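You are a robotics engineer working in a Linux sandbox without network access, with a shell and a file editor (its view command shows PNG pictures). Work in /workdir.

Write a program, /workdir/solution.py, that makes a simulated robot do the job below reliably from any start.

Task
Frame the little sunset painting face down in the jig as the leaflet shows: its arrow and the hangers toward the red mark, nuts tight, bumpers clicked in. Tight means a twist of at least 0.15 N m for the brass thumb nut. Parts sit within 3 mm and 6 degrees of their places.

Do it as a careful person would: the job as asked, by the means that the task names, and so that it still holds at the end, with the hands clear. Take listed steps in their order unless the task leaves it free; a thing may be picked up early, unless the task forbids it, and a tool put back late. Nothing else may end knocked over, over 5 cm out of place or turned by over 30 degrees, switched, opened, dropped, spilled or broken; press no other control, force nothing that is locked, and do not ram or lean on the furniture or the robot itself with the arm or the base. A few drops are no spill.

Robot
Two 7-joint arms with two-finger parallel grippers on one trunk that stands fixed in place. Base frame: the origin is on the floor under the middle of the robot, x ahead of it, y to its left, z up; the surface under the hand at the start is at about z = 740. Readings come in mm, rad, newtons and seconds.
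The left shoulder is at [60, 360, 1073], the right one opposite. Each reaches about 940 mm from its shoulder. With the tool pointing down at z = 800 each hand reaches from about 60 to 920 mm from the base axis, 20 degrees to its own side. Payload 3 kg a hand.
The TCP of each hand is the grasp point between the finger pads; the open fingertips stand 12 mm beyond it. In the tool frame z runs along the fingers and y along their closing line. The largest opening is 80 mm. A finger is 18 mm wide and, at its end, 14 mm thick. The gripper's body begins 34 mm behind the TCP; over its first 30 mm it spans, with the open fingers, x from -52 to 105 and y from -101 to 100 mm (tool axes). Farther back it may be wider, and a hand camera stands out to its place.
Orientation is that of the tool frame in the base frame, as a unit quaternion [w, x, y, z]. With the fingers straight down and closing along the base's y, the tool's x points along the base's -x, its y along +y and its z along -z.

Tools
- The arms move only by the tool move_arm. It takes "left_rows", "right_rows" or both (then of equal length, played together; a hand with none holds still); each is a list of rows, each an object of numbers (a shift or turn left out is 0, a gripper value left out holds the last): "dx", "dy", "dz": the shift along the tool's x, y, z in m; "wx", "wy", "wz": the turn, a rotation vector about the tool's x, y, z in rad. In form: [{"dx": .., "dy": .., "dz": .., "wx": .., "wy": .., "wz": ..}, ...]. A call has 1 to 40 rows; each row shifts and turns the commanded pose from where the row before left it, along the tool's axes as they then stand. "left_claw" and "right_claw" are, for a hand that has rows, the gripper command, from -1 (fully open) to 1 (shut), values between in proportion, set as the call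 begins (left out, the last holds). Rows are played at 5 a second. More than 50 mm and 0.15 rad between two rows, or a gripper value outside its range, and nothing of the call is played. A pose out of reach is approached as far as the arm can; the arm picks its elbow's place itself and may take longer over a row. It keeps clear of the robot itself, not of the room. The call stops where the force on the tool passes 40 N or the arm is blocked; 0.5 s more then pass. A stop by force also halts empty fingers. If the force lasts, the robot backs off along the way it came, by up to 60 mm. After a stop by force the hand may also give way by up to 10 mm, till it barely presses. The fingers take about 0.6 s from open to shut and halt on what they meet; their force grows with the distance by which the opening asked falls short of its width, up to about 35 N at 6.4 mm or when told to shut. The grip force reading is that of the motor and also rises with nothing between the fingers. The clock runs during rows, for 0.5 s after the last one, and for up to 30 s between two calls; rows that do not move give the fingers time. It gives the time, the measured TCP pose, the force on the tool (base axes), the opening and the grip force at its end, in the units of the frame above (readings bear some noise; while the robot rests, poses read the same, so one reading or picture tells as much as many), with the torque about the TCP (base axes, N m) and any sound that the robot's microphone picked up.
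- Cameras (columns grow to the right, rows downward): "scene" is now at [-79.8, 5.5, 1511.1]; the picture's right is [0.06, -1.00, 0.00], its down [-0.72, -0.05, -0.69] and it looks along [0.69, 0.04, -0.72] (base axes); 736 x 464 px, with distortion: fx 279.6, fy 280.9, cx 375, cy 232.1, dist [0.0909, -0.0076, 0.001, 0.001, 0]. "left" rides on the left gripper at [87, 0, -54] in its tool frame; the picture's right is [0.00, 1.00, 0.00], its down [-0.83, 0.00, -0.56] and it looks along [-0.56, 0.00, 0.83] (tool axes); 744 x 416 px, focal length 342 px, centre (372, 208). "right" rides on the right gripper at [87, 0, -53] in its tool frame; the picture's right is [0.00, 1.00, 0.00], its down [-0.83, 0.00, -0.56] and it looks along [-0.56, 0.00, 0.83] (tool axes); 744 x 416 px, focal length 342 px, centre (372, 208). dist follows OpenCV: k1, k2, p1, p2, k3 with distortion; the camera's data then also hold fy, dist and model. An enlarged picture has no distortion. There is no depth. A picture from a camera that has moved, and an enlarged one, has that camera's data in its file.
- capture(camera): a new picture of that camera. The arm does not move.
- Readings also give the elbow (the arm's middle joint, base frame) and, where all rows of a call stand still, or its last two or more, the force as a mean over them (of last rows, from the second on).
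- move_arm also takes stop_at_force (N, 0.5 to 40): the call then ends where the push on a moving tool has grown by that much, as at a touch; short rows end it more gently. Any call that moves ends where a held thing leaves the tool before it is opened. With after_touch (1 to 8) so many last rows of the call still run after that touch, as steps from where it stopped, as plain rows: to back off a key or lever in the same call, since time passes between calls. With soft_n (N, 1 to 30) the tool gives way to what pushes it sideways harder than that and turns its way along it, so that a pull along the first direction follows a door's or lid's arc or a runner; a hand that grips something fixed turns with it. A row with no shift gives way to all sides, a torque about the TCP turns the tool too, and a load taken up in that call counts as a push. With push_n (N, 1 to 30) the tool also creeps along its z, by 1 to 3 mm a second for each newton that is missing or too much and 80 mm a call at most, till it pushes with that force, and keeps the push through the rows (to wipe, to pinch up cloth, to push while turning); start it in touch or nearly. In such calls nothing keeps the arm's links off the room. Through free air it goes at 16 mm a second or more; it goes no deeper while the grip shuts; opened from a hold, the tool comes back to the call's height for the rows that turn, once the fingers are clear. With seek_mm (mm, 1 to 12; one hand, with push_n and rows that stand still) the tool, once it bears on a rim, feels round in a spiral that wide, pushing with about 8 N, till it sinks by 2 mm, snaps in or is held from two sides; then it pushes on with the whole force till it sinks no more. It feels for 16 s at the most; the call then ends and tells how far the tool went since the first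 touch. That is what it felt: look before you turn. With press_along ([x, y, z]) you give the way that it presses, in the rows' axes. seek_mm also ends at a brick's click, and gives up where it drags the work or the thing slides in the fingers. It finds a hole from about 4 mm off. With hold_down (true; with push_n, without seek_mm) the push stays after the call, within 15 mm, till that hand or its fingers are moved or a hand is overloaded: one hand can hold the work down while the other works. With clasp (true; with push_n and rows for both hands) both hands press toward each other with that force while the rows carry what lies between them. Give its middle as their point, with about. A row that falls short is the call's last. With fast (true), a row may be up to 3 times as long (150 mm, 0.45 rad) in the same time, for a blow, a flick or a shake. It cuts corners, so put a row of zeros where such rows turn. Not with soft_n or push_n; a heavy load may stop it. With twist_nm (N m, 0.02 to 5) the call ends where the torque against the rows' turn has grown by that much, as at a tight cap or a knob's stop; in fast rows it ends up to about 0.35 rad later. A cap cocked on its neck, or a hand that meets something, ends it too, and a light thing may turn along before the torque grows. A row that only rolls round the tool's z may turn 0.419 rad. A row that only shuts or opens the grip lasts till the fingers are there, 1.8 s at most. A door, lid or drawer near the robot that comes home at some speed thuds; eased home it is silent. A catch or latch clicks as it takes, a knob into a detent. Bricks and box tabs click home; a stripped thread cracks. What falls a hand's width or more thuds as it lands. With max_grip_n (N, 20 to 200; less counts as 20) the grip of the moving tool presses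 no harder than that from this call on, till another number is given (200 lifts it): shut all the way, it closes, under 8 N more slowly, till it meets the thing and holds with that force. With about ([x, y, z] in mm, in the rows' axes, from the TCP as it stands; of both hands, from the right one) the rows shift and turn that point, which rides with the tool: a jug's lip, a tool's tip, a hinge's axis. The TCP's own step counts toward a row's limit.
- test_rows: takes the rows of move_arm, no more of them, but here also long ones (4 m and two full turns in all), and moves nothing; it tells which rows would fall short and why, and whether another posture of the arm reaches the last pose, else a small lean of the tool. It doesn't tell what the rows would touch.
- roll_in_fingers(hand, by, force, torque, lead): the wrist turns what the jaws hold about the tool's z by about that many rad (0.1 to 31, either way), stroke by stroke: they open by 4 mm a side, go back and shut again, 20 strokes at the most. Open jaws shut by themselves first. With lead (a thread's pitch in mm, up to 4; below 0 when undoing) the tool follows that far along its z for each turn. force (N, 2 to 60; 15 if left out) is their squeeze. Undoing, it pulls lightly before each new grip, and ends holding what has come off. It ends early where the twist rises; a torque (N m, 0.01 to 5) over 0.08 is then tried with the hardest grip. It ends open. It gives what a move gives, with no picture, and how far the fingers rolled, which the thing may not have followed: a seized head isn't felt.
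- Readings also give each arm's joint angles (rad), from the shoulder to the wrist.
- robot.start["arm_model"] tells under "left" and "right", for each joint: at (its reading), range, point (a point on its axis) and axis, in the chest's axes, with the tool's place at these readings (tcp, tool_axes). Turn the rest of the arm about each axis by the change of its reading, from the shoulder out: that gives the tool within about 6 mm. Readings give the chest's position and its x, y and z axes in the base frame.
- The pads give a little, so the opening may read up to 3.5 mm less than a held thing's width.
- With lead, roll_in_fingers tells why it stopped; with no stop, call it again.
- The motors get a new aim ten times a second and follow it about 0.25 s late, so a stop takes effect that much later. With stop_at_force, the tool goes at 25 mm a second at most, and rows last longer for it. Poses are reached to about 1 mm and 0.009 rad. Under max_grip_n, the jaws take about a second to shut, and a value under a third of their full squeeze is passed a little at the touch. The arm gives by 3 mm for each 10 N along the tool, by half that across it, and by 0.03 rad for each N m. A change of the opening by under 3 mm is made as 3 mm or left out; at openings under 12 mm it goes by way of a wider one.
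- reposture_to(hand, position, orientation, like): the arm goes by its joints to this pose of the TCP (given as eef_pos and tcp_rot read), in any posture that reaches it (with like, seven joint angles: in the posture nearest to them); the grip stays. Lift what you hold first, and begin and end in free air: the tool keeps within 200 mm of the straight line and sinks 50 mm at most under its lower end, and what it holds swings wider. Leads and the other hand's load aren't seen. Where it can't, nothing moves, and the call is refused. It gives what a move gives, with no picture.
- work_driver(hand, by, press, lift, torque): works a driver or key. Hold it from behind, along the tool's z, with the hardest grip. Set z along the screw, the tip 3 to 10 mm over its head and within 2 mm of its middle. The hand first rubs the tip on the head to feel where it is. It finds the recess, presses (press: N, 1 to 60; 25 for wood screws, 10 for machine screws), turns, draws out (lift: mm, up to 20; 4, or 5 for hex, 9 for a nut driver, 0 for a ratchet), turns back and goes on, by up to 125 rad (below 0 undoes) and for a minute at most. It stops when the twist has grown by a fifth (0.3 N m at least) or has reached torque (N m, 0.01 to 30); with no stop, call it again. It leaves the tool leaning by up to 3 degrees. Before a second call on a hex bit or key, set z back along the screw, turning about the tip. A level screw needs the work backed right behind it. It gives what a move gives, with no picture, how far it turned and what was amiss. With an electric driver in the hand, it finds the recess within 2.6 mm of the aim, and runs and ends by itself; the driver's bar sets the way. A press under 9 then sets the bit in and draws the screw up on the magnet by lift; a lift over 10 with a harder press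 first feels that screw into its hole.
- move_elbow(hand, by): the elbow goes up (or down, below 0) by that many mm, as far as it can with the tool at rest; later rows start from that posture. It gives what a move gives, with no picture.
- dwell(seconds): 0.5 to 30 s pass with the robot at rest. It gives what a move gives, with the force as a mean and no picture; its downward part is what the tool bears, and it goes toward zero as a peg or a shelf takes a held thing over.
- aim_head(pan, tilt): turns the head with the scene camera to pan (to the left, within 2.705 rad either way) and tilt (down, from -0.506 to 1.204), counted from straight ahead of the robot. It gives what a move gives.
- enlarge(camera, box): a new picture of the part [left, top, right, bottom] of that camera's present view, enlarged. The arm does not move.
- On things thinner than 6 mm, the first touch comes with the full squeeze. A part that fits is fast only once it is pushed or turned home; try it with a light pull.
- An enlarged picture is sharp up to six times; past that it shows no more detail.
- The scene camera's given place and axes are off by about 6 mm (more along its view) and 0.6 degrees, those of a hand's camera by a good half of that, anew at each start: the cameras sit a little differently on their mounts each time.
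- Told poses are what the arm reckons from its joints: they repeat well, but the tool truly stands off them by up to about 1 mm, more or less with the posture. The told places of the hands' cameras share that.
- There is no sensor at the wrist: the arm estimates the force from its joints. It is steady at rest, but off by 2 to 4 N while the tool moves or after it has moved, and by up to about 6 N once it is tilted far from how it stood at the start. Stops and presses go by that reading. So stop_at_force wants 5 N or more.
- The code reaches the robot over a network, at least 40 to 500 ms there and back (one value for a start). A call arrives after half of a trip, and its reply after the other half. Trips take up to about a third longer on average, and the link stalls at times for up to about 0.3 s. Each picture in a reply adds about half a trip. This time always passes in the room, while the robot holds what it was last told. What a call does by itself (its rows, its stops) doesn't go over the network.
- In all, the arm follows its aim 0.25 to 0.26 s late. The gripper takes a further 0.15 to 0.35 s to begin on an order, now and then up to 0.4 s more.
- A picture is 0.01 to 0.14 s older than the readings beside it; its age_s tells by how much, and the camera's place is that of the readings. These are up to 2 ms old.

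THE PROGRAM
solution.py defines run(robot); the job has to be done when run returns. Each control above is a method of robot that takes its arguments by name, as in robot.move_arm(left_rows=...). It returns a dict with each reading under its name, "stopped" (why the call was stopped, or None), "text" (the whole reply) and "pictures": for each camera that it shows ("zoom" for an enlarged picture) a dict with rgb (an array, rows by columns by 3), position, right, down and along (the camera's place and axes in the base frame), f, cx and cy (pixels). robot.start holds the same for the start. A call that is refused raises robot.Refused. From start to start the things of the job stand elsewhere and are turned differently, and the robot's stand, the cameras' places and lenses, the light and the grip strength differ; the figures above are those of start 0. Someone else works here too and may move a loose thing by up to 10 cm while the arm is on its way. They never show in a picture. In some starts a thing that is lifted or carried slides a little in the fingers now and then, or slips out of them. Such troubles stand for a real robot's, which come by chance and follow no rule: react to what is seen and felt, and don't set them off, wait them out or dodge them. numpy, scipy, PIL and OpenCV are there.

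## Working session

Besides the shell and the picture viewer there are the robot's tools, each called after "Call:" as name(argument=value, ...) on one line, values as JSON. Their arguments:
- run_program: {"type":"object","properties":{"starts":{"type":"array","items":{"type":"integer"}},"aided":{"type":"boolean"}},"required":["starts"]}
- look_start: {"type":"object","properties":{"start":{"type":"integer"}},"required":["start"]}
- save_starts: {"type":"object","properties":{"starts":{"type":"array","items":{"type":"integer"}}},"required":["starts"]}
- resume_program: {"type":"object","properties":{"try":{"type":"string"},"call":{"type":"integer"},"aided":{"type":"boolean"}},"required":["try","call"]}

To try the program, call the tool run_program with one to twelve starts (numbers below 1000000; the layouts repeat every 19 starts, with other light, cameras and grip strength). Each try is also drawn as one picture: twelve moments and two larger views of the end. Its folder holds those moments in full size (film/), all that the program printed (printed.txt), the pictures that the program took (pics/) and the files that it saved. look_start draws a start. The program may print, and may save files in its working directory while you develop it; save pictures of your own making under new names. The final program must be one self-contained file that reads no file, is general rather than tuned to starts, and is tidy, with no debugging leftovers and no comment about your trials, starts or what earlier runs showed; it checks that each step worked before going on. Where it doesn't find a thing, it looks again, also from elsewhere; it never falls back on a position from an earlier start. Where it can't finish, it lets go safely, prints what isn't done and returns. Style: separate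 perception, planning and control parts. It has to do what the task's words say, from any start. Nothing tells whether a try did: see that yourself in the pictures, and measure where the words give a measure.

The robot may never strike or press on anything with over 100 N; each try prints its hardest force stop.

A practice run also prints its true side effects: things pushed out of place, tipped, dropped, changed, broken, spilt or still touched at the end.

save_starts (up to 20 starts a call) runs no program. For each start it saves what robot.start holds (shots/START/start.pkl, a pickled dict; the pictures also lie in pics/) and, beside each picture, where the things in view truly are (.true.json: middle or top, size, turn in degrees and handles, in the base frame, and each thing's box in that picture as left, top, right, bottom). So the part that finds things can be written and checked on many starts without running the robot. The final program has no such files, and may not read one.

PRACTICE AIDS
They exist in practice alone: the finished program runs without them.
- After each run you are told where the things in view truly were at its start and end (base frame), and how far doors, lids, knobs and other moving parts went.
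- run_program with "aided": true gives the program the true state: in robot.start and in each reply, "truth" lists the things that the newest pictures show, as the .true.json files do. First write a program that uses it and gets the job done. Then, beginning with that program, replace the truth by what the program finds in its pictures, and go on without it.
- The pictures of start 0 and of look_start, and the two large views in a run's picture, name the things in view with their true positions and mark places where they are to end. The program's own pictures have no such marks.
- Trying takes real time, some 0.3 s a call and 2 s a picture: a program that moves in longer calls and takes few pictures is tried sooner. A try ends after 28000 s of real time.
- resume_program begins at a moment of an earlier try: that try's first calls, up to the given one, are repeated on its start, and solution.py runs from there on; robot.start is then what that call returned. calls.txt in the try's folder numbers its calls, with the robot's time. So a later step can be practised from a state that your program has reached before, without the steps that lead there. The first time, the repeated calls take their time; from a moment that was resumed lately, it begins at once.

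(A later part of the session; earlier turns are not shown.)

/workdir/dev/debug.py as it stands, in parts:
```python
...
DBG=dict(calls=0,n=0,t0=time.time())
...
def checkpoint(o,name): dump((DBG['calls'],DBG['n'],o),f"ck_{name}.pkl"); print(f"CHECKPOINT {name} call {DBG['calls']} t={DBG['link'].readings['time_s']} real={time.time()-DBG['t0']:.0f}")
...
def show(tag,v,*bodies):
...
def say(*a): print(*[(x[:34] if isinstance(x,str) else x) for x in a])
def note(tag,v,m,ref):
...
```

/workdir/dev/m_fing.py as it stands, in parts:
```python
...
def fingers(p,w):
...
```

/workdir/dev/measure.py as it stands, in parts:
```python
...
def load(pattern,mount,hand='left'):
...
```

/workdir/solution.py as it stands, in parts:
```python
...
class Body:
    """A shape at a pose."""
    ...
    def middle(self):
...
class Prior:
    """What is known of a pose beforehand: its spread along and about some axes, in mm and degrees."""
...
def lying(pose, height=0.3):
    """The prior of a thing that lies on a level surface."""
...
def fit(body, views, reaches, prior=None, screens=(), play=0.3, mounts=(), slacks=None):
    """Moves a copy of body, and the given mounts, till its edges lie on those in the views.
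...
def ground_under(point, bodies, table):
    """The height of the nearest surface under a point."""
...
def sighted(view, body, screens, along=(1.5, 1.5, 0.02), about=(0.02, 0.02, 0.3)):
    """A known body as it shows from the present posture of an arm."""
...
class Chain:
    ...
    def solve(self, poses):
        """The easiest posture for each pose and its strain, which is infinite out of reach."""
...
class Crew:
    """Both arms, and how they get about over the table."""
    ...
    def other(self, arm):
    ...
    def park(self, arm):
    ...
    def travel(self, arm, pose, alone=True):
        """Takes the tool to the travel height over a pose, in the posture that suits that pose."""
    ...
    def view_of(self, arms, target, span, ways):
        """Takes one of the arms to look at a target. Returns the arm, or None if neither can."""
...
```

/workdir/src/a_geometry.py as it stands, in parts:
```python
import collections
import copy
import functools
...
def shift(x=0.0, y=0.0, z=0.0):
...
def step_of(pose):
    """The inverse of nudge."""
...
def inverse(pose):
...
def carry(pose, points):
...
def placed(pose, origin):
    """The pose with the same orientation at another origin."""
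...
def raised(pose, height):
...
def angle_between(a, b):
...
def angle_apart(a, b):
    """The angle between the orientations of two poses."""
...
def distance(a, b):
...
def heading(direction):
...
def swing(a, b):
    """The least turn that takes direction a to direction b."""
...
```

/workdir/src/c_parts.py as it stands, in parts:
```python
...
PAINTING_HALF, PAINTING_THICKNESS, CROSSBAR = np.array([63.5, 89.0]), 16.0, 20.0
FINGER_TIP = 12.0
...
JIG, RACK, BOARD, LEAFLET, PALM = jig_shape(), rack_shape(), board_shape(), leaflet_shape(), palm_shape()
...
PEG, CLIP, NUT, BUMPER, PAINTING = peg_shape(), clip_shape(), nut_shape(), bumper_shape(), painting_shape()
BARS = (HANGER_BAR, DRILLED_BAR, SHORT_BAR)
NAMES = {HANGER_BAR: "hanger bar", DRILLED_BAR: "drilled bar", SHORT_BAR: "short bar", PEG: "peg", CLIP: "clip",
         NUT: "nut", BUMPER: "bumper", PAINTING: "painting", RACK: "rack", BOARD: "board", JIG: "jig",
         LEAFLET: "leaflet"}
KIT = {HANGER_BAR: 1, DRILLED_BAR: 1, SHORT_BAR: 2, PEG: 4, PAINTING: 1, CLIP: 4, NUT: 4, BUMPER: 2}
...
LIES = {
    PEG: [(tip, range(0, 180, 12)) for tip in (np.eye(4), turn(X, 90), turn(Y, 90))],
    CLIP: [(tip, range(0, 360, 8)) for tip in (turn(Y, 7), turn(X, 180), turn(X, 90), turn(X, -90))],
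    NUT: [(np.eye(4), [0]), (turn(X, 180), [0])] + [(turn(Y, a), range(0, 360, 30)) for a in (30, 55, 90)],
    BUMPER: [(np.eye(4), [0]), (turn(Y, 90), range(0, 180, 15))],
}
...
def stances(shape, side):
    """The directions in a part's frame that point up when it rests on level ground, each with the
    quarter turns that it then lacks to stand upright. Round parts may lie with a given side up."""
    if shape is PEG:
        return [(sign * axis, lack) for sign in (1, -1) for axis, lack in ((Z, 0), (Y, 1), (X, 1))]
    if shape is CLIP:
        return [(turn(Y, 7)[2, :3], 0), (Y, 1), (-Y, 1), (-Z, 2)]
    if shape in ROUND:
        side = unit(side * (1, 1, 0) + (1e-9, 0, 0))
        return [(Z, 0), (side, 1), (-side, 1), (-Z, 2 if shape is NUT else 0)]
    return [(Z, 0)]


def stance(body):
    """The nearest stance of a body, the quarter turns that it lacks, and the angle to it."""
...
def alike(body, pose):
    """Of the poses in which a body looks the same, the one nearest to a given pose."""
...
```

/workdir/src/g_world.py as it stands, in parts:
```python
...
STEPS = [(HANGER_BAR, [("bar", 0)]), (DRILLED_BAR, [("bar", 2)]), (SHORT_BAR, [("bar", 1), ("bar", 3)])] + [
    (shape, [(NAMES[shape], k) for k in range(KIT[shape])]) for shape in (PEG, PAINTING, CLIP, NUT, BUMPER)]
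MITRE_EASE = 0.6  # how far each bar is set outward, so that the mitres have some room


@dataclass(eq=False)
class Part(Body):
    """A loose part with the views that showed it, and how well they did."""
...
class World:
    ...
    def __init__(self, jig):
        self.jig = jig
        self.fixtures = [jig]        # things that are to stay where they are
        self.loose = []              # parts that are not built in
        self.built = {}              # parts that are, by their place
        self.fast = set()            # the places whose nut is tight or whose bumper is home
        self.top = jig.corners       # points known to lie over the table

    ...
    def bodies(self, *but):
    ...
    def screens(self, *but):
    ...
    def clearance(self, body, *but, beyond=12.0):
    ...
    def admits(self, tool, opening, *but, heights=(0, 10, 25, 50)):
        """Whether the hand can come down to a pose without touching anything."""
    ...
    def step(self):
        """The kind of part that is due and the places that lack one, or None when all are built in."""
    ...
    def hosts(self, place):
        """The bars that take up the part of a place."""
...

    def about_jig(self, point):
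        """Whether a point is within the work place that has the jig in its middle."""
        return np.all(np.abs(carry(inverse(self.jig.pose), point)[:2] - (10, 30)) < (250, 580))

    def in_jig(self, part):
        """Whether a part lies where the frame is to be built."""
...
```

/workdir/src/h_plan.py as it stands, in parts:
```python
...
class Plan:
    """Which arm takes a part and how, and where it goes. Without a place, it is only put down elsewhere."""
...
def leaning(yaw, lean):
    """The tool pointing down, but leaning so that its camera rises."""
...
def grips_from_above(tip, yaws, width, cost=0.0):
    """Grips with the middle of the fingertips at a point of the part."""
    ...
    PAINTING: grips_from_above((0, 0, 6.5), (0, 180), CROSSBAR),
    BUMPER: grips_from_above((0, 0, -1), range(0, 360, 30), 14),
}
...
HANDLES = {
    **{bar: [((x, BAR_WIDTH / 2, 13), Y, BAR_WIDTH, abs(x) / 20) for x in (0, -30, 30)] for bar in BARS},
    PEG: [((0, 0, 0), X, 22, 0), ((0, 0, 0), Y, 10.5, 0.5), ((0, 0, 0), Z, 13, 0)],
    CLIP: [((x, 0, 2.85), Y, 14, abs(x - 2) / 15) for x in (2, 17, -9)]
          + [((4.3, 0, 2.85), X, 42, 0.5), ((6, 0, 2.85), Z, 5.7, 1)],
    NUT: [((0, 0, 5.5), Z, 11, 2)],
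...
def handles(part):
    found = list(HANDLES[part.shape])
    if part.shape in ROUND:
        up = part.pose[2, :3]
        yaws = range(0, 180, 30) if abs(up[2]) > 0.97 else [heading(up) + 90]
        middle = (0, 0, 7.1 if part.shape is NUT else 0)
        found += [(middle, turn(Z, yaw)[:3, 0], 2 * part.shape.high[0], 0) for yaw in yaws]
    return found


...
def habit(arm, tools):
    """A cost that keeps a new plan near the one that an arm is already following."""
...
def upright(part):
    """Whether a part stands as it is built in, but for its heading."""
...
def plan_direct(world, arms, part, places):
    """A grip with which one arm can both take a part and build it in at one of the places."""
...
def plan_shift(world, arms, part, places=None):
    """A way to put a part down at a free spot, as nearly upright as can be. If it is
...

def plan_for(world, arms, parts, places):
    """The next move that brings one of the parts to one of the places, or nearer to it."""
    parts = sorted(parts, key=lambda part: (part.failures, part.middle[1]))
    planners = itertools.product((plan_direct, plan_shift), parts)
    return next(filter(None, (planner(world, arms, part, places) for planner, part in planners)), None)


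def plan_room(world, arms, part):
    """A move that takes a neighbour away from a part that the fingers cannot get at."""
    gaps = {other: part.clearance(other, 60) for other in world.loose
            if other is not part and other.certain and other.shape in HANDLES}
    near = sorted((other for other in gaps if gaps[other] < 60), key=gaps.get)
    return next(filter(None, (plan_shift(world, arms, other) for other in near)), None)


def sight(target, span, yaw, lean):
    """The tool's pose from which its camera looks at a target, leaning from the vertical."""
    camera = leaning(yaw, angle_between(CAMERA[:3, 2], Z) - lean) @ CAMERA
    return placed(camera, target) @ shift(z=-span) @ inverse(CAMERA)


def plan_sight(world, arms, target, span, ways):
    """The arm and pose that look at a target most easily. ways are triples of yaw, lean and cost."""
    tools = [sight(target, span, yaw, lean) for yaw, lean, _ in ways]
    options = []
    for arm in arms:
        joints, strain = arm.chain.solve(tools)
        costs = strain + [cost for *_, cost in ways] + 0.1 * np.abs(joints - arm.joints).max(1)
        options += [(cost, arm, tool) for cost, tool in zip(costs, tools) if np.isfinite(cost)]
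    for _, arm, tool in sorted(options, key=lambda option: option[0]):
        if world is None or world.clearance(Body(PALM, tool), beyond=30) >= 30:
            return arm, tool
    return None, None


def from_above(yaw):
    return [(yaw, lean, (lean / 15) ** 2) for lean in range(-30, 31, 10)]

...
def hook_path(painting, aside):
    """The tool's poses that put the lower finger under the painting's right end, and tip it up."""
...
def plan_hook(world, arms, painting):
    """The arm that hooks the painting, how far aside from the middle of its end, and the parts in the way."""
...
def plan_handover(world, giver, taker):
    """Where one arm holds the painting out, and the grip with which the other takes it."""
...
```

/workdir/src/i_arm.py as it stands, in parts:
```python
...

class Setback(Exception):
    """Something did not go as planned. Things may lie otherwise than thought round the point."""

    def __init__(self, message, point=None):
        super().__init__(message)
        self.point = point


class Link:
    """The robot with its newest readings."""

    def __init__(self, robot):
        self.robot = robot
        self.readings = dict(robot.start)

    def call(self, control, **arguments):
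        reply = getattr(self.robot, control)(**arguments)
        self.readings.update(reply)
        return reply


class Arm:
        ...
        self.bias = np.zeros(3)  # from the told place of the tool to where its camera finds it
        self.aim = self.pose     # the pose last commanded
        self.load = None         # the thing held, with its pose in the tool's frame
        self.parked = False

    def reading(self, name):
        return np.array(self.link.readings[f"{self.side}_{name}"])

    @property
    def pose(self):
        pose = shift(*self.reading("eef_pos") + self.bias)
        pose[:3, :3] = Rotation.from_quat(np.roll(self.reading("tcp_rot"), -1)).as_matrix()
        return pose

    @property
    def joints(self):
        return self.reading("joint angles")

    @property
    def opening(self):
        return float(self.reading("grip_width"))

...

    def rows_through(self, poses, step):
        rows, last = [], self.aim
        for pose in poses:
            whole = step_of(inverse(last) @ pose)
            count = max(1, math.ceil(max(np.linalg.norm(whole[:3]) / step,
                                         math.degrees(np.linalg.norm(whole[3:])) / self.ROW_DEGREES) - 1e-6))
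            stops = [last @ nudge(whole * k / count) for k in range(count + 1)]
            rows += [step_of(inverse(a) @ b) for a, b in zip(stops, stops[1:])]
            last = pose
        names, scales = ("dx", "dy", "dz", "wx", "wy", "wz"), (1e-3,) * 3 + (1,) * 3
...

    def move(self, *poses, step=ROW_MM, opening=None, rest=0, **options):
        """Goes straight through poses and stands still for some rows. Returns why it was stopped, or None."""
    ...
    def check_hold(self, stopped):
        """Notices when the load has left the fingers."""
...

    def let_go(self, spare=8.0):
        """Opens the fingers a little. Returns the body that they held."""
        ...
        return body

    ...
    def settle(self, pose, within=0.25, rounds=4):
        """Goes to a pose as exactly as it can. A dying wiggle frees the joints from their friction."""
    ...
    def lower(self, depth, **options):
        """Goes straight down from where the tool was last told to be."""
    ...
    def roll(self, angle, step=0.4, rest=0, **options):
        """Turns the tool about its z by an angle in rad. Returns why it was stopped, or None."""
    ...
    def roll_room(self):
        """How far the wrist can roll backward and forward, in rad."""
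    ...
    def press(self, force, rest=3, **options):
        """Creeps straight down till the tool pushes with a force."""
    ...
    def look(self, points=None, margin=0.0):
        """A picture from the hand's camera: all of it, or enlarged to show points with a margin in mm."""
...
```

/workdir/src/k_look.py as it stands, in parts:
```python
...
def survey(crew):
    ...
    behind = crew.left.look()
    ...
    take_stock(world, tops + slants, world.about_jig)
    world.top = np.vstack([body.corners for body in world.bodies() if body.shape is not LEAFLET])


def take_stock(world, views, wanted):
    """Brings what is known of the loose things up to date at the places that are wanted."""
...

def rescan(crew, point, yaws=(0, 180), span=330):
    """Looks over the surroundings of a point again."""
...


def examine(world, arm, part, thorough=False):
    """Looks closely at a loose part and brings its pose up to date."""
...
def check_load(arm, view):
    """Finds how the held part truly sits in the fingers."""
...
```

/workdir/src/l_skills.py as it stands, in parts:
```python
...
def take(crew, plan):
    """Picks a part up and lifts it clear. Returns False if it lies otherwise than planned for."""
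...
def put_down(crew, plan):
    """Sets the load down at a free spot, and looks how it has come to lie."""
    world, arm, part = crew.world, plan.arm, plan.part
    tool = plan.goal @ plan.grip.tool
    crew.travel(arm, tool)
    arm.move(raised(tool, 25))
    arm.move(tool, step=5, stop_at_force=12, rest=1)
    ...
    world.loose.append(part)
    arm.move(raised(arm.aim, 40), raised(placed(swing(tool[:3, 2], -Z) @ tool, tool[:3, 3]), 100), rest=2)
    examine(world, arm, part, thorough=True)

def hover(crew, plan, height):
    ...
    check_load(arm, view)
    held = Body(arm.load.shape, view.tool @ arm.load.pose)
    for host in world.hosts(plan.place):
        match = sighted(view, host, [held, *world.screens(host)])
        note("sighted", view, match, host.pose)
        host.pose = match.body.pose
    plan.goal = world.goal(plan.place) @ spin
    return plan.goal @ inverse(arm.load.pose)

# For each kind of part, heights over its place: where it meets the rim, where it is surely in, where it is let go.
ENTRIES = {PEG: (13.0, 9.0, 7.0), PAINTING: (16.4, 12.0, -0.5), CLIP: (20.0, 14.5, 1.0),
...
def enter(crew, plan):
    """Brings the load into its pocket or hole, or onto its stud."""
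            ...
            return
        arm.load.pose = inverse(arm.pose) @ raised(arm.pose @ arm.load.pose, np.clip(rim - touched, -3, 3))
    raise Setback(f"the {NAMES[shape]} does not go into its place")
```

```bash
cd /workdir
python3 - <<'E'
s=open('src/i_arm.py').read()
s=s.replace('''        self.readings = dict(robot.start)
''','''        self.readings = dict(robot.start)
        self.sounds = []
''').replace('''        self.readings.update(reply)
''','''        self.readings.update(reply)
        self.sounds += [reply["heard"]] if reply.get("heard") else []
''')
s=s.replace('''    def rows_through(''','''    @property
    def twist(self):
        """The torque against a clockwise turn of the tool when it points down."""
        return float(self.reading("ft_torque")[2])

    def rows_through(''')
open('src/i_arm.py','w').write(s)

s=open('src/c_parts.py').read()
s=s.replace('''    return [(Z, 0)]
''','''    return [(Z, 0), (-Z, 2)]
''')
open('src/c_parts.py','w').write(s)

s=open('src/g_world.py').read()
s=s.replace("# the places whose nut is tight or whose bumper is home","# the places whose part is pressed home or tight")
s=s.replace('''    def about_jig(self''','''    def sits(self, body, place):
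        """Whether a body is in a place, though perhaps not yet all the way down."""
        goal = self.goal(place)
        pose = alike(body, goal)
        x, y, z = (inverse(goal) @ pose)[:3, 3]
        return math.hypot(x, y) < 2.5 and -3 < z < PROUD.get(body.shape, 3) and angle_apart(pose, goal) < 5

    def adopt(self):
        """Counts the loose parts that are due, and sit in their places, as built in."""
        shape, places = self.step() or (None, ())
        for part, place in itertools.product(list(self.loose), places):
            if part.shape is shape and part.certain and place not in self.built and self.sits(part, place):
                self.loose.remove(part)
                self.built[place] = Body(shape, part.pose)

    def about_jig(self''')
s=s.replace('''so that the mitres have some room
''','''so that the mitres have some room
PROUD = {PEG: 9.0, NUT: 9.0, BUMPER: 6.0}  # how high these may stand before they are pressed home or tightened
''')
open('src/g_world.py','w').write(s)

s=open('src/h_plan.py').read()
s=s.replace("BUMPER: grips_from_above((0, 0, -1)","BUMPER: grips_from_above((0, 0, 1)")
s=s.replace("found = list(HANDLES[part.shape])","found = list(HANDLES.get(part.shape, ()))")
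s=s.replace('''def sight(target''','''def plan_upright(world, arms, point, opening, *but):
    """The arm and the pose with which the tool stands upright at a point most easily."""
    tools = [shift(*point) @ leaning(yaw, 0) for yaw in range(0, 360, 30)]
    options = [(cost, arm, tool) for arm in arms
               for cost, tool in zip(arm.chain.solve(tools)[1] + habit(arm, tools), tools) if np.isfinite(cost)]
    for _, arm, tool in sorted(options, key=lambda option: option[0]):
        if world.admits(raised(tool, 3), opening, *but):
            return arm, tool
    raise Setback("neither hand gets at the frame", point)


def sight(target''')
open('src/h_plan.py','w').write(s)

s=open('src/i_arm.py').read()
a=s.index('class Setback'); b=s.index('class Link')
sb=s[a:b]; open('src/i_arm.py','w').write(s[:a]+s[b:])
s=open('src/g_world.py').read()
s=s.replace('''@dataclass(eq=False)
class Part''',sb+'''@dataclass(eq=False)
class Part''')
open('src/g_world.py','w').write(s)

s=open('src/k_look.py').read()
a=s.index('def rescan'); b=s.index('def examine')
s=s[:a]+'''def rescan(crew, point, radius=165.0, yaws=(0, 180)):
    """Looks over the surroundings of a point again, from two sides."""
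    world, views = crew.world, []
    point = np.r_[point[:2], ground_under(point, world.bodies(), world.table)]
    for yaw in yaws:
        arm = crew.view_of(crew.arms, point, 140 + 1.15 * radius, from_above(yaw))
        if arm:
            arm.move(rest=1, opening=80)
            views.append(arm.look(point[None], radius + 20))
            show("rescan", views[-1])
    take_stock(world, views, lambda spot: np.linalg.norm((spot - point)[:2]) < radius)
    world.adopt()


def settle_doubts(crew, shapes):
    """Looks closely at what might be missing parts of these kinds."""
    world = crew.world
    while True:
        doubts = [part for part in world.loose if not part.certain and part.shape in shapes and world.missing(part.shape) > 0]
        if not doubts:
            return
        point = max(doubts, key=lambda part: part.support).middle
        rescan(crew, point, 30.0)
        world.loose = [part for part in world.loose if part.certain or np.linalg.norm((part.middle - point)[:2]) > 30]


def search(crew, shape):
    """Looks for a missing part over the whole work place, and again from other sides. Returns whether one turned up."""
    world, missing = crew.world, crew.world.missing(shape)
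    settle_doubts(crew, [shape])
    points = [carry(world.jig.pose, (x, y, 0)) for y in (-200, 0, -400, 200, 420) for x in (-90, 110)]
    for yaws, point in itertools.product(((40, 220), (-70, 110)), points):
        if world.missing(shape) < missing:
            break
        rescan(crew, point, 160.0, yaws)
        settle_doubts(crew, [shape])
    return world.missing(shape) < missing


'''+s[b:]
s=s.replace('''    world.top = np.vstack([body.corners for body in world.bodies() if body.shape is not LEAFLET])
''','''    world.top = np.vstack([body.corners for body in world.bodies() if body.shape is not LEAFLET])
    settle_doubts(crew, LIES)
''')
s+='''

def sight_hosts(world, view, place, screens):
    """Brings the bars round a place up to date, as they show from this posture of the arm."""
    for host in world.hosts(place):
        match = sighted(view, host, [*screens, *world.screens(host)])
        note("sighted", view, match, host.pose)
        host.pose = match.body.pose


def sight_part(world, arm, place, height=0.0):
    """Looks at the part in a place, which should stand about so high over it. Returns how high it does."""
    body = world.built.pop(place)
    world.fast.discard(place)
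    view = arm.look(body.corners, 22)
    sight_hosts(world, view, place, [body])
    guess = Body(body.shape, alike(Body(body.shape, raised(world.goal(place), height)), body.pose))
    play, about = (0.3, (0.5, 0.5, 2)) if body.shape in PROUD else (1.0, (1, 1, 4))
    matches = [sighted(view, Body(body.shape, raised(guess.pose, more)), world.screens(), (play, play, 3), about)
               for more in ((0, 3, 6) if body.shape in PROUD else (0,))]
    match = max(matches, key=lambda match: match.merit)
    note("seated", view, match, guess.pose)
    if match.support < 0.45 or not world.sits(match.body, place):
        raise Setback(f"the {NAMES[body.shape]} is not in its place", guess.middle)
    world.built[place] = match.body
    return match.body.pose[2, 3] - world.goal(place)[2, 3]
'''
open('src/k_look.py','w').write(s)

s=open('src/l_skills.py').read()
s=s.replace('''    held = Body(arm.load.shape, view.tool @ arm.load.pose)
    for host in world.hosts(plan.place):
        match = sighted(view, host, [held, *world.screens(host)])
        note("sighted", view, match, host.pose)
        host.pose = match.body.pose
''','''    sight_hosts(world, view, plan.place, [Body(arm.load.shape, view.tool @ arm.load.pose)])
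''')
s=s.replace('''        arm.load.pose = inverse(arm.pose) @ raised(arm.pose @ arm.load.pose, np.clip(rim - touched, -3, 3))
''','''        arm.correct_load(rim - touched)
''')
s=s.replace('''    tool = plan.goal @ plan.grip.tool
    crew.travel(arm, tool)
''','''    tool = plan.goal @ plan.grip.tool
    crew.travel(arm, tool)
''')
s=s.replace('''    arm.move(raised(arm.aim, 40), raised(placed(swing(tool[:3, 2], -Z) @ tool, tool[:3, 3]), 100), rest=2)
''','''    arm.move(raised(arm.aim, 40), raised(placed(swing(tool[:3, 2], -Z) @ tool, tool[:3, 3]), 90), rest=2)
''')
s+='''

def clicks_home(arm):
    """Presses harder and harder till there is a snap. Returns whether there was one."""
    arm.link.sounds.clear()
    for force in (14, 21, 28):
        arm.press(force, rest=8)
        say("press", force, arm.force[2], arm.pose[2, 3], *arm.link.sounds)
        if any("snap" in sound or "click" in sound for sound in arm.link.sounds):
            return True
    return False


def seat(crew, plan):
    """Builds in a part other than a bar, and looks whether it is in its place."""
    world, arm, place, shape = crew.world, plan.arm, plan.place, plan.part.shape
    enter(crew, plan)
    clicked = shape is BUMPER and clicks_home(arm)
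    if shape is BUMPER:
        arm.lower(-2)
    arm.let_go()
    world.built[place] = Body(shape, plan.goal)
    arm.lower(-60 if shape is PAINTING else -35, step=12, rest=2)
    height = sight_part(world, arm, place, 2.0 * (shape is NUT))
    say("seated", height)
    if clicked or shape is PEG and height < 1.2:
        world.fast.add(place)


def seat_bar(crew, plan):
    """Lays a bar into the jig and slides it against the blocks."""
    world, arm, shape = crew.world, plan.arm, plan.part.shape

    def jig_shift(view, bar):
        """How the jig seems displaced from this posture of the arm."""
        return sighted(view, world.jig, [bar, *world.bodies(world.jig)]).body.pose @ inverse(world.jig.pose)

    crew.travel(arm, plan.goal @ inverse(arm.load.pose))
    for _ in range(3):
        arm.move(raised(plan.goal, 35) @ inverse(arm.load.pose), rest=2)
        view = arm.look()
        check_load(arm, view)
        tool = jig_shift(view, Body(shape, view.tool @ arm.load.pose)) @ plan.goal @ inverse(arm.load.pose)
        arm.move(raised(tool, 25))
        arm.settle(raised(tool, 24))
        arm.lower(arm.pose[2, 3] - tool[2, 3] + 1.5, step=3, stop_at_force=12)
        height = arm.pose[2, 3] - tool[2, 3]
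        say("down", height, arm.force)
        if height < 2.0:
            break
        arm.correct_load(-height)
    else:
        raise Setback(f"the {NAMES[shape]} does not go down into the jig")
    arm.move(shift(*-2 * plan.goal[:3, 1]) @ arm.aim, step=1, rest=1)
    arm.let_go(10)
    arm.lower(-45, step=15, rest=2)
    view = arm.look()
    local = jig_shift(view, Body(shape, plan.goal))
    match = sighted(view, Body(shape, local @ plan.goal), world.bodies(), about=(0.02, 0.02, 1))
    note("seated", view, match, local @ plan.goal)
    pose = inverse(local) @ match.body.pose
    say("result", match.support, step_of(inverse(plan.goal) @ pose) * K)
    if match.support < 0.5:
        raise Setback(f"the {NAMES[shape]} is not in its place", plan.goal[:3, 3])
    if distance(pose, plan.goal) < 1.6 and angle_apart(pose, plan.goal) < 1:
        world.built[plan.place] = Body(shape, pose)
    else:
        world.loose.append(Part(shape, pose))


def carry_out(crew, plan):
    """Takes a part where a plan says. If it does not go in there, it goes back where it lay."""
    plan.part.failures += 1
    if take(crew, plan):
        try:
            (put_down if plan.place is None else seat_bar if plan.part.shape in BARS else seat)(crew, plan)
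        except Setback:
            if plan.arm.load:
                plan.goal = plan.part.pose
                put_down(crew, plan)
            raise
    plan.part.failures -= 1


def press_home(crew, place):
    """Presses on a peg or a bumper with the tips of the shut fingers."""
    world, body = crew.world, crew.world.built[place]
    arm, tool = plan_upright(world, crew.arms, body.middle + (body.shape.high[2] + FINGER_TIP) * Z, 0, body)
    crew.travel(arm, tool)
    arm.move(raised(tool, 30), opening=0)
    arm.move(raised(tool, 3), step=10)
    clicked = clicks_home(arm)
    arm.lower(-35, step=12)
    arm.move(rest=2, opening=40)
    if sight_part(world, arm, place) > 1.5 and not clicked:
        raise Setback(f"the {NAMES[body.shape]} does not go home")
    world.fast.add(place)


def square_clip(crew, side):
    """Turns a clip square to its bar, by shutting the fingers on its long end."""
    world, place = crew.world, ("clip", side)
    tools = [world.goal(place) @ grip.tool for grip in grips_from_above((21, 0, 1.5), (0, 180), 14)]
    costs = np.array([arm.chain.solve(tools)[1] for arm in crew.arms]) + [angle_between(tool[:3, 2], -Z) for tool in tools]
    a, t = np.unravel_index(costs.argmin(), costs.shape)
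    arm, tool = crew.arms[a], tools[t]
    crew.travel(arm, tool)
    arm.move(raised(tool, 25), opening=26)
    arm.move(tool, step=8, stop_at_force=12)
    arm.move(rest=1, opening=0)
    arm.move(rest=1, opening=26)
    arm.lower(-35, step=12)


def tighten(crew, place):
    """Runs a nut down its stud stroke by stroke, and turns on till it holds the twist asked for."""
    world, nut, wide = crew.world, crew.world.built[place], 33.0
    grip = (3.5 + FINGER_TIP) * Z
    arm, tool = plan_upright(world, crew.arms, nut.pose[:3, 3] + grip, wide, nut)

    def come_over():
        crew.travel(arm, tool)
        arm.move(raised(tool, 35), opening=wide, rest=2)
        return sight_part(world, arm, place, nut.pose[2, 3] - world.goal(place)[2, 3] - 2)

    def take_hold(height):
        arm.roll(arm.roll_room()[0] + 0.35)
        point = world.goal(place)[:3, 3] + grip + max(height, 0) * Z
        arm.move(placed(swing(arm.aim[:3, 2], -Z) @ arm.aim, point), step=12)
        arm.move(rest=1, opening=0)
        if abs(arm.opening - 20) > 3:
            raise Setback("the fingers missed the nut", point)

    height = come_over()
    clip = sighted(arm.look(nut.corners, 30), world.built["clip", place[1]], [nut], (1, 1, 0.02), (0.02, 0.02, 5))
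    say("clip", clip.support, angle_apart(clip.body.pose, world.goal(("clip", place[1]))), "nut", height)
    if height > 1.5 and abs(heading((inverse(world.goal(("clip", place[1]))) @ clip.body.pose)[:3, 0])) > 3:
        square_clip(crew, place[1])
        height = come_over()
    for _ in range(math.ceil(max(height, 0) / 0.65) + 2):
        take_hold(height)
        stopped = arm.roll(5.2, twist_nm=0.22)
        arm.move(rest=1, opening=wide)
        height -= 0.65
        if stopped and height < 2:
            break
    take_hold(0)
    twists = []
    for _ in range(14):
        arm.roll(0.1, rest=2)
        twists.append(arm.twist)
    arm.move(rest=1, opening=wide)
    arm.lower(-35, step=12, rest=2)
    height = sight_part(world, arm, place, -1)
    say("tight", height, max(twists), np.mean(twists))
    if height > 1.5 or max(twists) < TIGHT:
        raise Setback("the nut is not tight yet")
    world.fast.add(place)


def sight_painting(world, arm, painting):
    """Brings the pose of the painting on its rack up to date."""
    view = arm.look()
    match = fit(painting, [view], (4, 3, 2, 1.5, 1), lying(painting.pose, 0.1), world.screens(painting))
    note("hook", view, match, painting.pose)
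    say("painting", match.support)
    if match.support < 0.4:
        world.loose.remove(painting)
        raise Setback("the painting is not where it was", painting.middle)
    painting.pose = match.body.pose


def hook_painting(crew, arm, painting, aside):
    """Lifts the painting off its rack by its end."""
    world = crew.world
    crew.travel(arm, raised(hook_path(painting, aside)[0], 60))
    arm.move(rest=1, opening=80)
    for height in (40, 0):
        arm.move(raised(hook_path(painting, aside)[0], height), step=20, rest=2)
        sight_painting(world, arm, painting)
    path = hook_path(painting, aside)
    if arm.move(*path[:3], step=6, rest=1, stop_at_force=12):
        arm.move(path[1], path[0], step=10)
        raise Setback("something is in the way under the painting", painting.middle)
    arm.move(*path[3:], step=8)
    arm.move(rest=2, opening=0)
    if abs(arm.opening - PAINTING_THICKNESS) > 3:
        arm.move(rest=1, opening=80)
        arm.move(*path[::-1], step=8)
        raise Setback("the fingers missed the painting", painting.middle)
    world.loose.remove(painting)
    arm.load = Body(PAINTING, placed(np.round(inverse(path[-1]) @ painting.pose), (0, 8, 80)))
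    arm.load.pose[0, 3] = (inverse(path[-1]) @ painting.pose)[0, 3]
    arm.lower(-120, step=20, rest=1)
    check_load(arm, arm.look())


def hand_over(crew, giver):
    """Turns the painting over and passes it to the other hand. Returns the grip of that hand."""
    taker = crew.other(giver)
    pose, grip = plan_handover(crew.world, giver, taker)
    crew.swing(giver, pose)
    offered = Body(PAINTING, giver.pose @ giver.load.pose)
    crew.travel(taker, offered.pose @ grip.tool @ shift(z=-100), alone=False)
    taker.move(rest=1, opening=40)
    for back in (45, 0):
        view = taker.look()
        match = fit(offered, [view], (6, 4, 3, 2, 1.5, 1, 0.7), Prior(offered.pose, (5, 5, 5), (3, 3, 3)))
        note("offer", view, match, offered.pose)
        say("offer", match.support, step_of(inverse(offered.pose) @ match.body.pose) * K)
        giver.check_hold(None)
        offered = match.body
        taker.move(offered.pose @ grip.tool @ shift(z=-back), step=15, rest=2)
    offset = (inverse(taker.pose) @ offered.pose @ grip.tool)[:3, 3] * (1, 0, 1)
    taker.move(rest=1, opening=0)
    if abs(taker.opening + 1 - CROSSBAR) > 3:
        taker.move(rest=1, opening=40)
        taker.move(taker.aim @ shift(z=-100))
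        return None
    taker.load = Body(PAINTING, shift(*offset) @ inverse(grip.tool))
    giver.let_go(35)
    giver.move(giver.aim @ shift(z=-120), step=25)
    check_load(taker, taker.look())
    return grip
'''
s=s.replace('''# For each kind of part, heights''','''TIGHT = 0.17  # N m that a nut has to show, a little more than is asked
# For each kind of part, heights''')
open('src/l_skills.py','w').write(s)

s=open('src/i_arm.py').read()
s=s.replace('''    def let_go(''','''    def correct_load(self, height):
        """Takes note that the load hangs higher than thought, as a touch has shown."""
        self.load.pose = inverse(self.pose) @ raised(self.pose @ self.load.pose, np.clip(height, -4, 4))

    def let_go(''')
open('src/i_arm.py','w').write(s)
E
cat > src/m_job.py <<'E'


# =============================================================================
# The job.
# =============================================================================

class Stuck(Exception):
    """The job cannot be taken any further."""


def frame_painting(crew, painting):
    """Takes the painting from its rack, turns it over and lays it into the frame."""
    world, place = crew.world, ("painting", 0)
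    hook = plan_hook(world, crew.arms, painting)
    if hook is None:
        raise Setback("no finger gets under the painting", painting.middle)
    giver, aside, in_the_way = hook
    if in_the_way:
        return carry_out(crew, plan_clearing(world, crew.arms, in_the_way[0]))
    hook_painting(crew, giver, painting, aside)
    grip = next(filter(None, (hand_over(crew, giver) for _ in range(3))), None)
    if grip is None:
        raise Stuck("the other hand cannot take the painting")
    seat(crew, Plan(painting, crew.other(giver), grip, CROSSBAR, place, world.goal(place)))


def advance(crew):
    """Does the next thing that is due. Returns False when nothing is left to do."""
    world, arms = crew.world, crew.arms
    for place, body in world.built.items():
        if body.shape in PROUD and place not in world.fast:
            (tighten if body.shape is NUT else press_home)(crew, place)
            return True
    if world.step() is None:
        return False
    shape, places = world.step()
    known = [part for part in world.loose if part.certain]
    parts = [part for part in known if part.shape is shape]
    strays = [part for part in known if part.shape in LIES and shape not in LIES and world.in_jig(part)]
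    if strays:
        carry_out(crew, plan_clearing(world, arms, strays[0]))
    elif not parts:
        if not search(crew, shape):
            raise Stuck(f"no {NAMES[shape]} is to be found")
    elif shape is PAINTING and not upright(parts[0]):
        frame_painting(crew, parts[0])
    else:
        carry_out(crew, plan_for(world, arms, parts, places))
    return True


def build(crew):
    """Goes through the leaflet. After a setback it looks again, and goes on from what it finds."""
    setbacks, point = 0, None
    for _ in range(150):
        try:
            if point is not None:
                point, around = None, point
                rescan(crew, around)
            if not advance(crew):
                return
            stage(crew)
        except Setback as setback:
            print(f"Setback: {setback}.")
            setbacks, point = setbacks + 1, setback.point
            if setbacks > 25:
                raise Stuck(setback) from setback
    raise Stuck("it takes too many moves")


def withdraw(crew):
    """Sets down whatever is still held, and takes both hands clear."""
    for arm in crew.arms:
        with contextlib.suppress(Setback, crew.link.robot.Refused):
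            if arm.load:
                arm.lower(arm.pose[2, 3] - crew.world.table, step=5, stop_at_force=10)
                arm.let_go(30)
            crew.park(arm)


def undone(world):
    """What the job still lacks."""
    lacks = [(shape, place, world is not None and place in world.built) for shape, places in STEPS for place in places]
    return [f"{NAMES[shape]} not {'fast' if built else 'in place'}" for shape, place, built in lacks
            if not built or shape in PROUD and place not in world.fast]


def run(robot):
    crew = Crew(robot)
    try:
        survey(crew)
        build(crew)
    except (Setback, Stuck, robot.Refused) as reason:
        print(f"Stopped: {reason}.")
    finally:
        withdraw(crew)
    lacks = undone(crew.world)
    print("Not done: " + ", ".join(lacks) + "." if lacks else "The painting is framed.")
E
python3 - <<'E'
s=open('/workdir/src/h_plan.py').read()
a=s.index('def plan_for'); b=s.index('def plan_upright')
s=s[:a]+'''def plan_room(world, arms, part):
    """A move that takes a neighbour away from a part that the fingers cannot get at."""
    gaps = {other: part.clearance(other, 60) for other in world.loose
            if other is not part and other.certain and other.shape in HANDLES}
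    near = sorted((other for other in gaps if gaps[other] < 60), key=gaps.get)
    return next(filter(None, (plan_shift(world, arms, other) for other in near)), None)


def plan_clearing(world, arms, part):
    """The next move that gets a part out of the way."""
    plan = plan_shift(world, arms, part) or plan_room(world, arms, part)
    if plan is None:
        raise Setback(f"the {NAMES[part.shape]} cannot be moved out of the way", part.middle)
    return plan


def plan_for(world, arms, parts, places):
    """The next move that brings one of the parts to one of the places, or nearer to it."""
    parts = sorted(parts, key=lambda part: (part.failures, part.middle[1]))
    plans = itertools.chain((plan_direct(world, arms, part, places) for part in parts),
                            (plan_shift(world, arms, part, places) for part in parts),
                            (plan_room(world, arms, part) for part in parts))
    plan = next(filter(None, plans), None)
    if plan is None:
        parts[0].failures += 1
        raise Setback(f"neither hand gets at the {NAMES[parts[0].shape]}", parts[0].middle)
    return plan


'''+s[b:]
open('/workdir/src/h_plan.py','w').write(s)
E
sed -i 's/^import copy/import contextlib\nimport copy/' src/a_geometry.py
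cat >> dev/debug.py <<'E'
def stage(crew):
    w=crew.world; key=(len(w.built),len(w.fast))
    name={4:'bars',8:'pegs',9:'painting',13:'clips',17:'nuts'}.get(key[0])
    if name and not DBG.get('ck'+name) and all(p in w.fast for p,b in w.built.items() if b.shape in PROUD): DBG['ck'+name]=1; checkpoint(crew,name)
_carry_out=carry_out
def carry_out(crew,plan):
    print(f"[{DBG['calls']} d{DBG['n']}] {NAMES[plan.part.shape]} {plan.part.middle.round()} {plan.arm.side} lean {angle_between((plan.part.pose@plan.grip.tool)[:3,2],-Z):.0f} w{plan.grip.width:.0f} ->",plan.place or (plan.goal[:3,3].round(),round(stance(Body(plan.part.shape,plan.goal))[2])))
    _carry_out(crew,plan)
def stock(w): print(' '.join(f"{NAMES[p.shape][:2]}{p.support*100:.0f}"+(f"/{stance(p)[1]}.{stance(p)[2]:.0f}" if stance(p)[1] or stance(p)[2]>10 else '') for p in w.loose),'| missing',{NAMES[s]:w.missing(s) for s in KIT if w.missing(s)},[NAMES[b.shape][:2] for b in w.fixtures])
_survey=survey
def survey(crew):
    DBG['robot']=crew.link.robot; _survey(crew); stock(crew.world); checkpoint(crew,'survey')
DBG['verbose']=0
E
cat > dev/xs.py <<'E'
def run(robot):
    crew=Crew(robot); survey(crew)
E
dev/build.sh dev/debug.py dev/xs.py; python3 -m pyflakes solution.py 2>/dev/null | head -20
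```

```text
2564 solution.py
```

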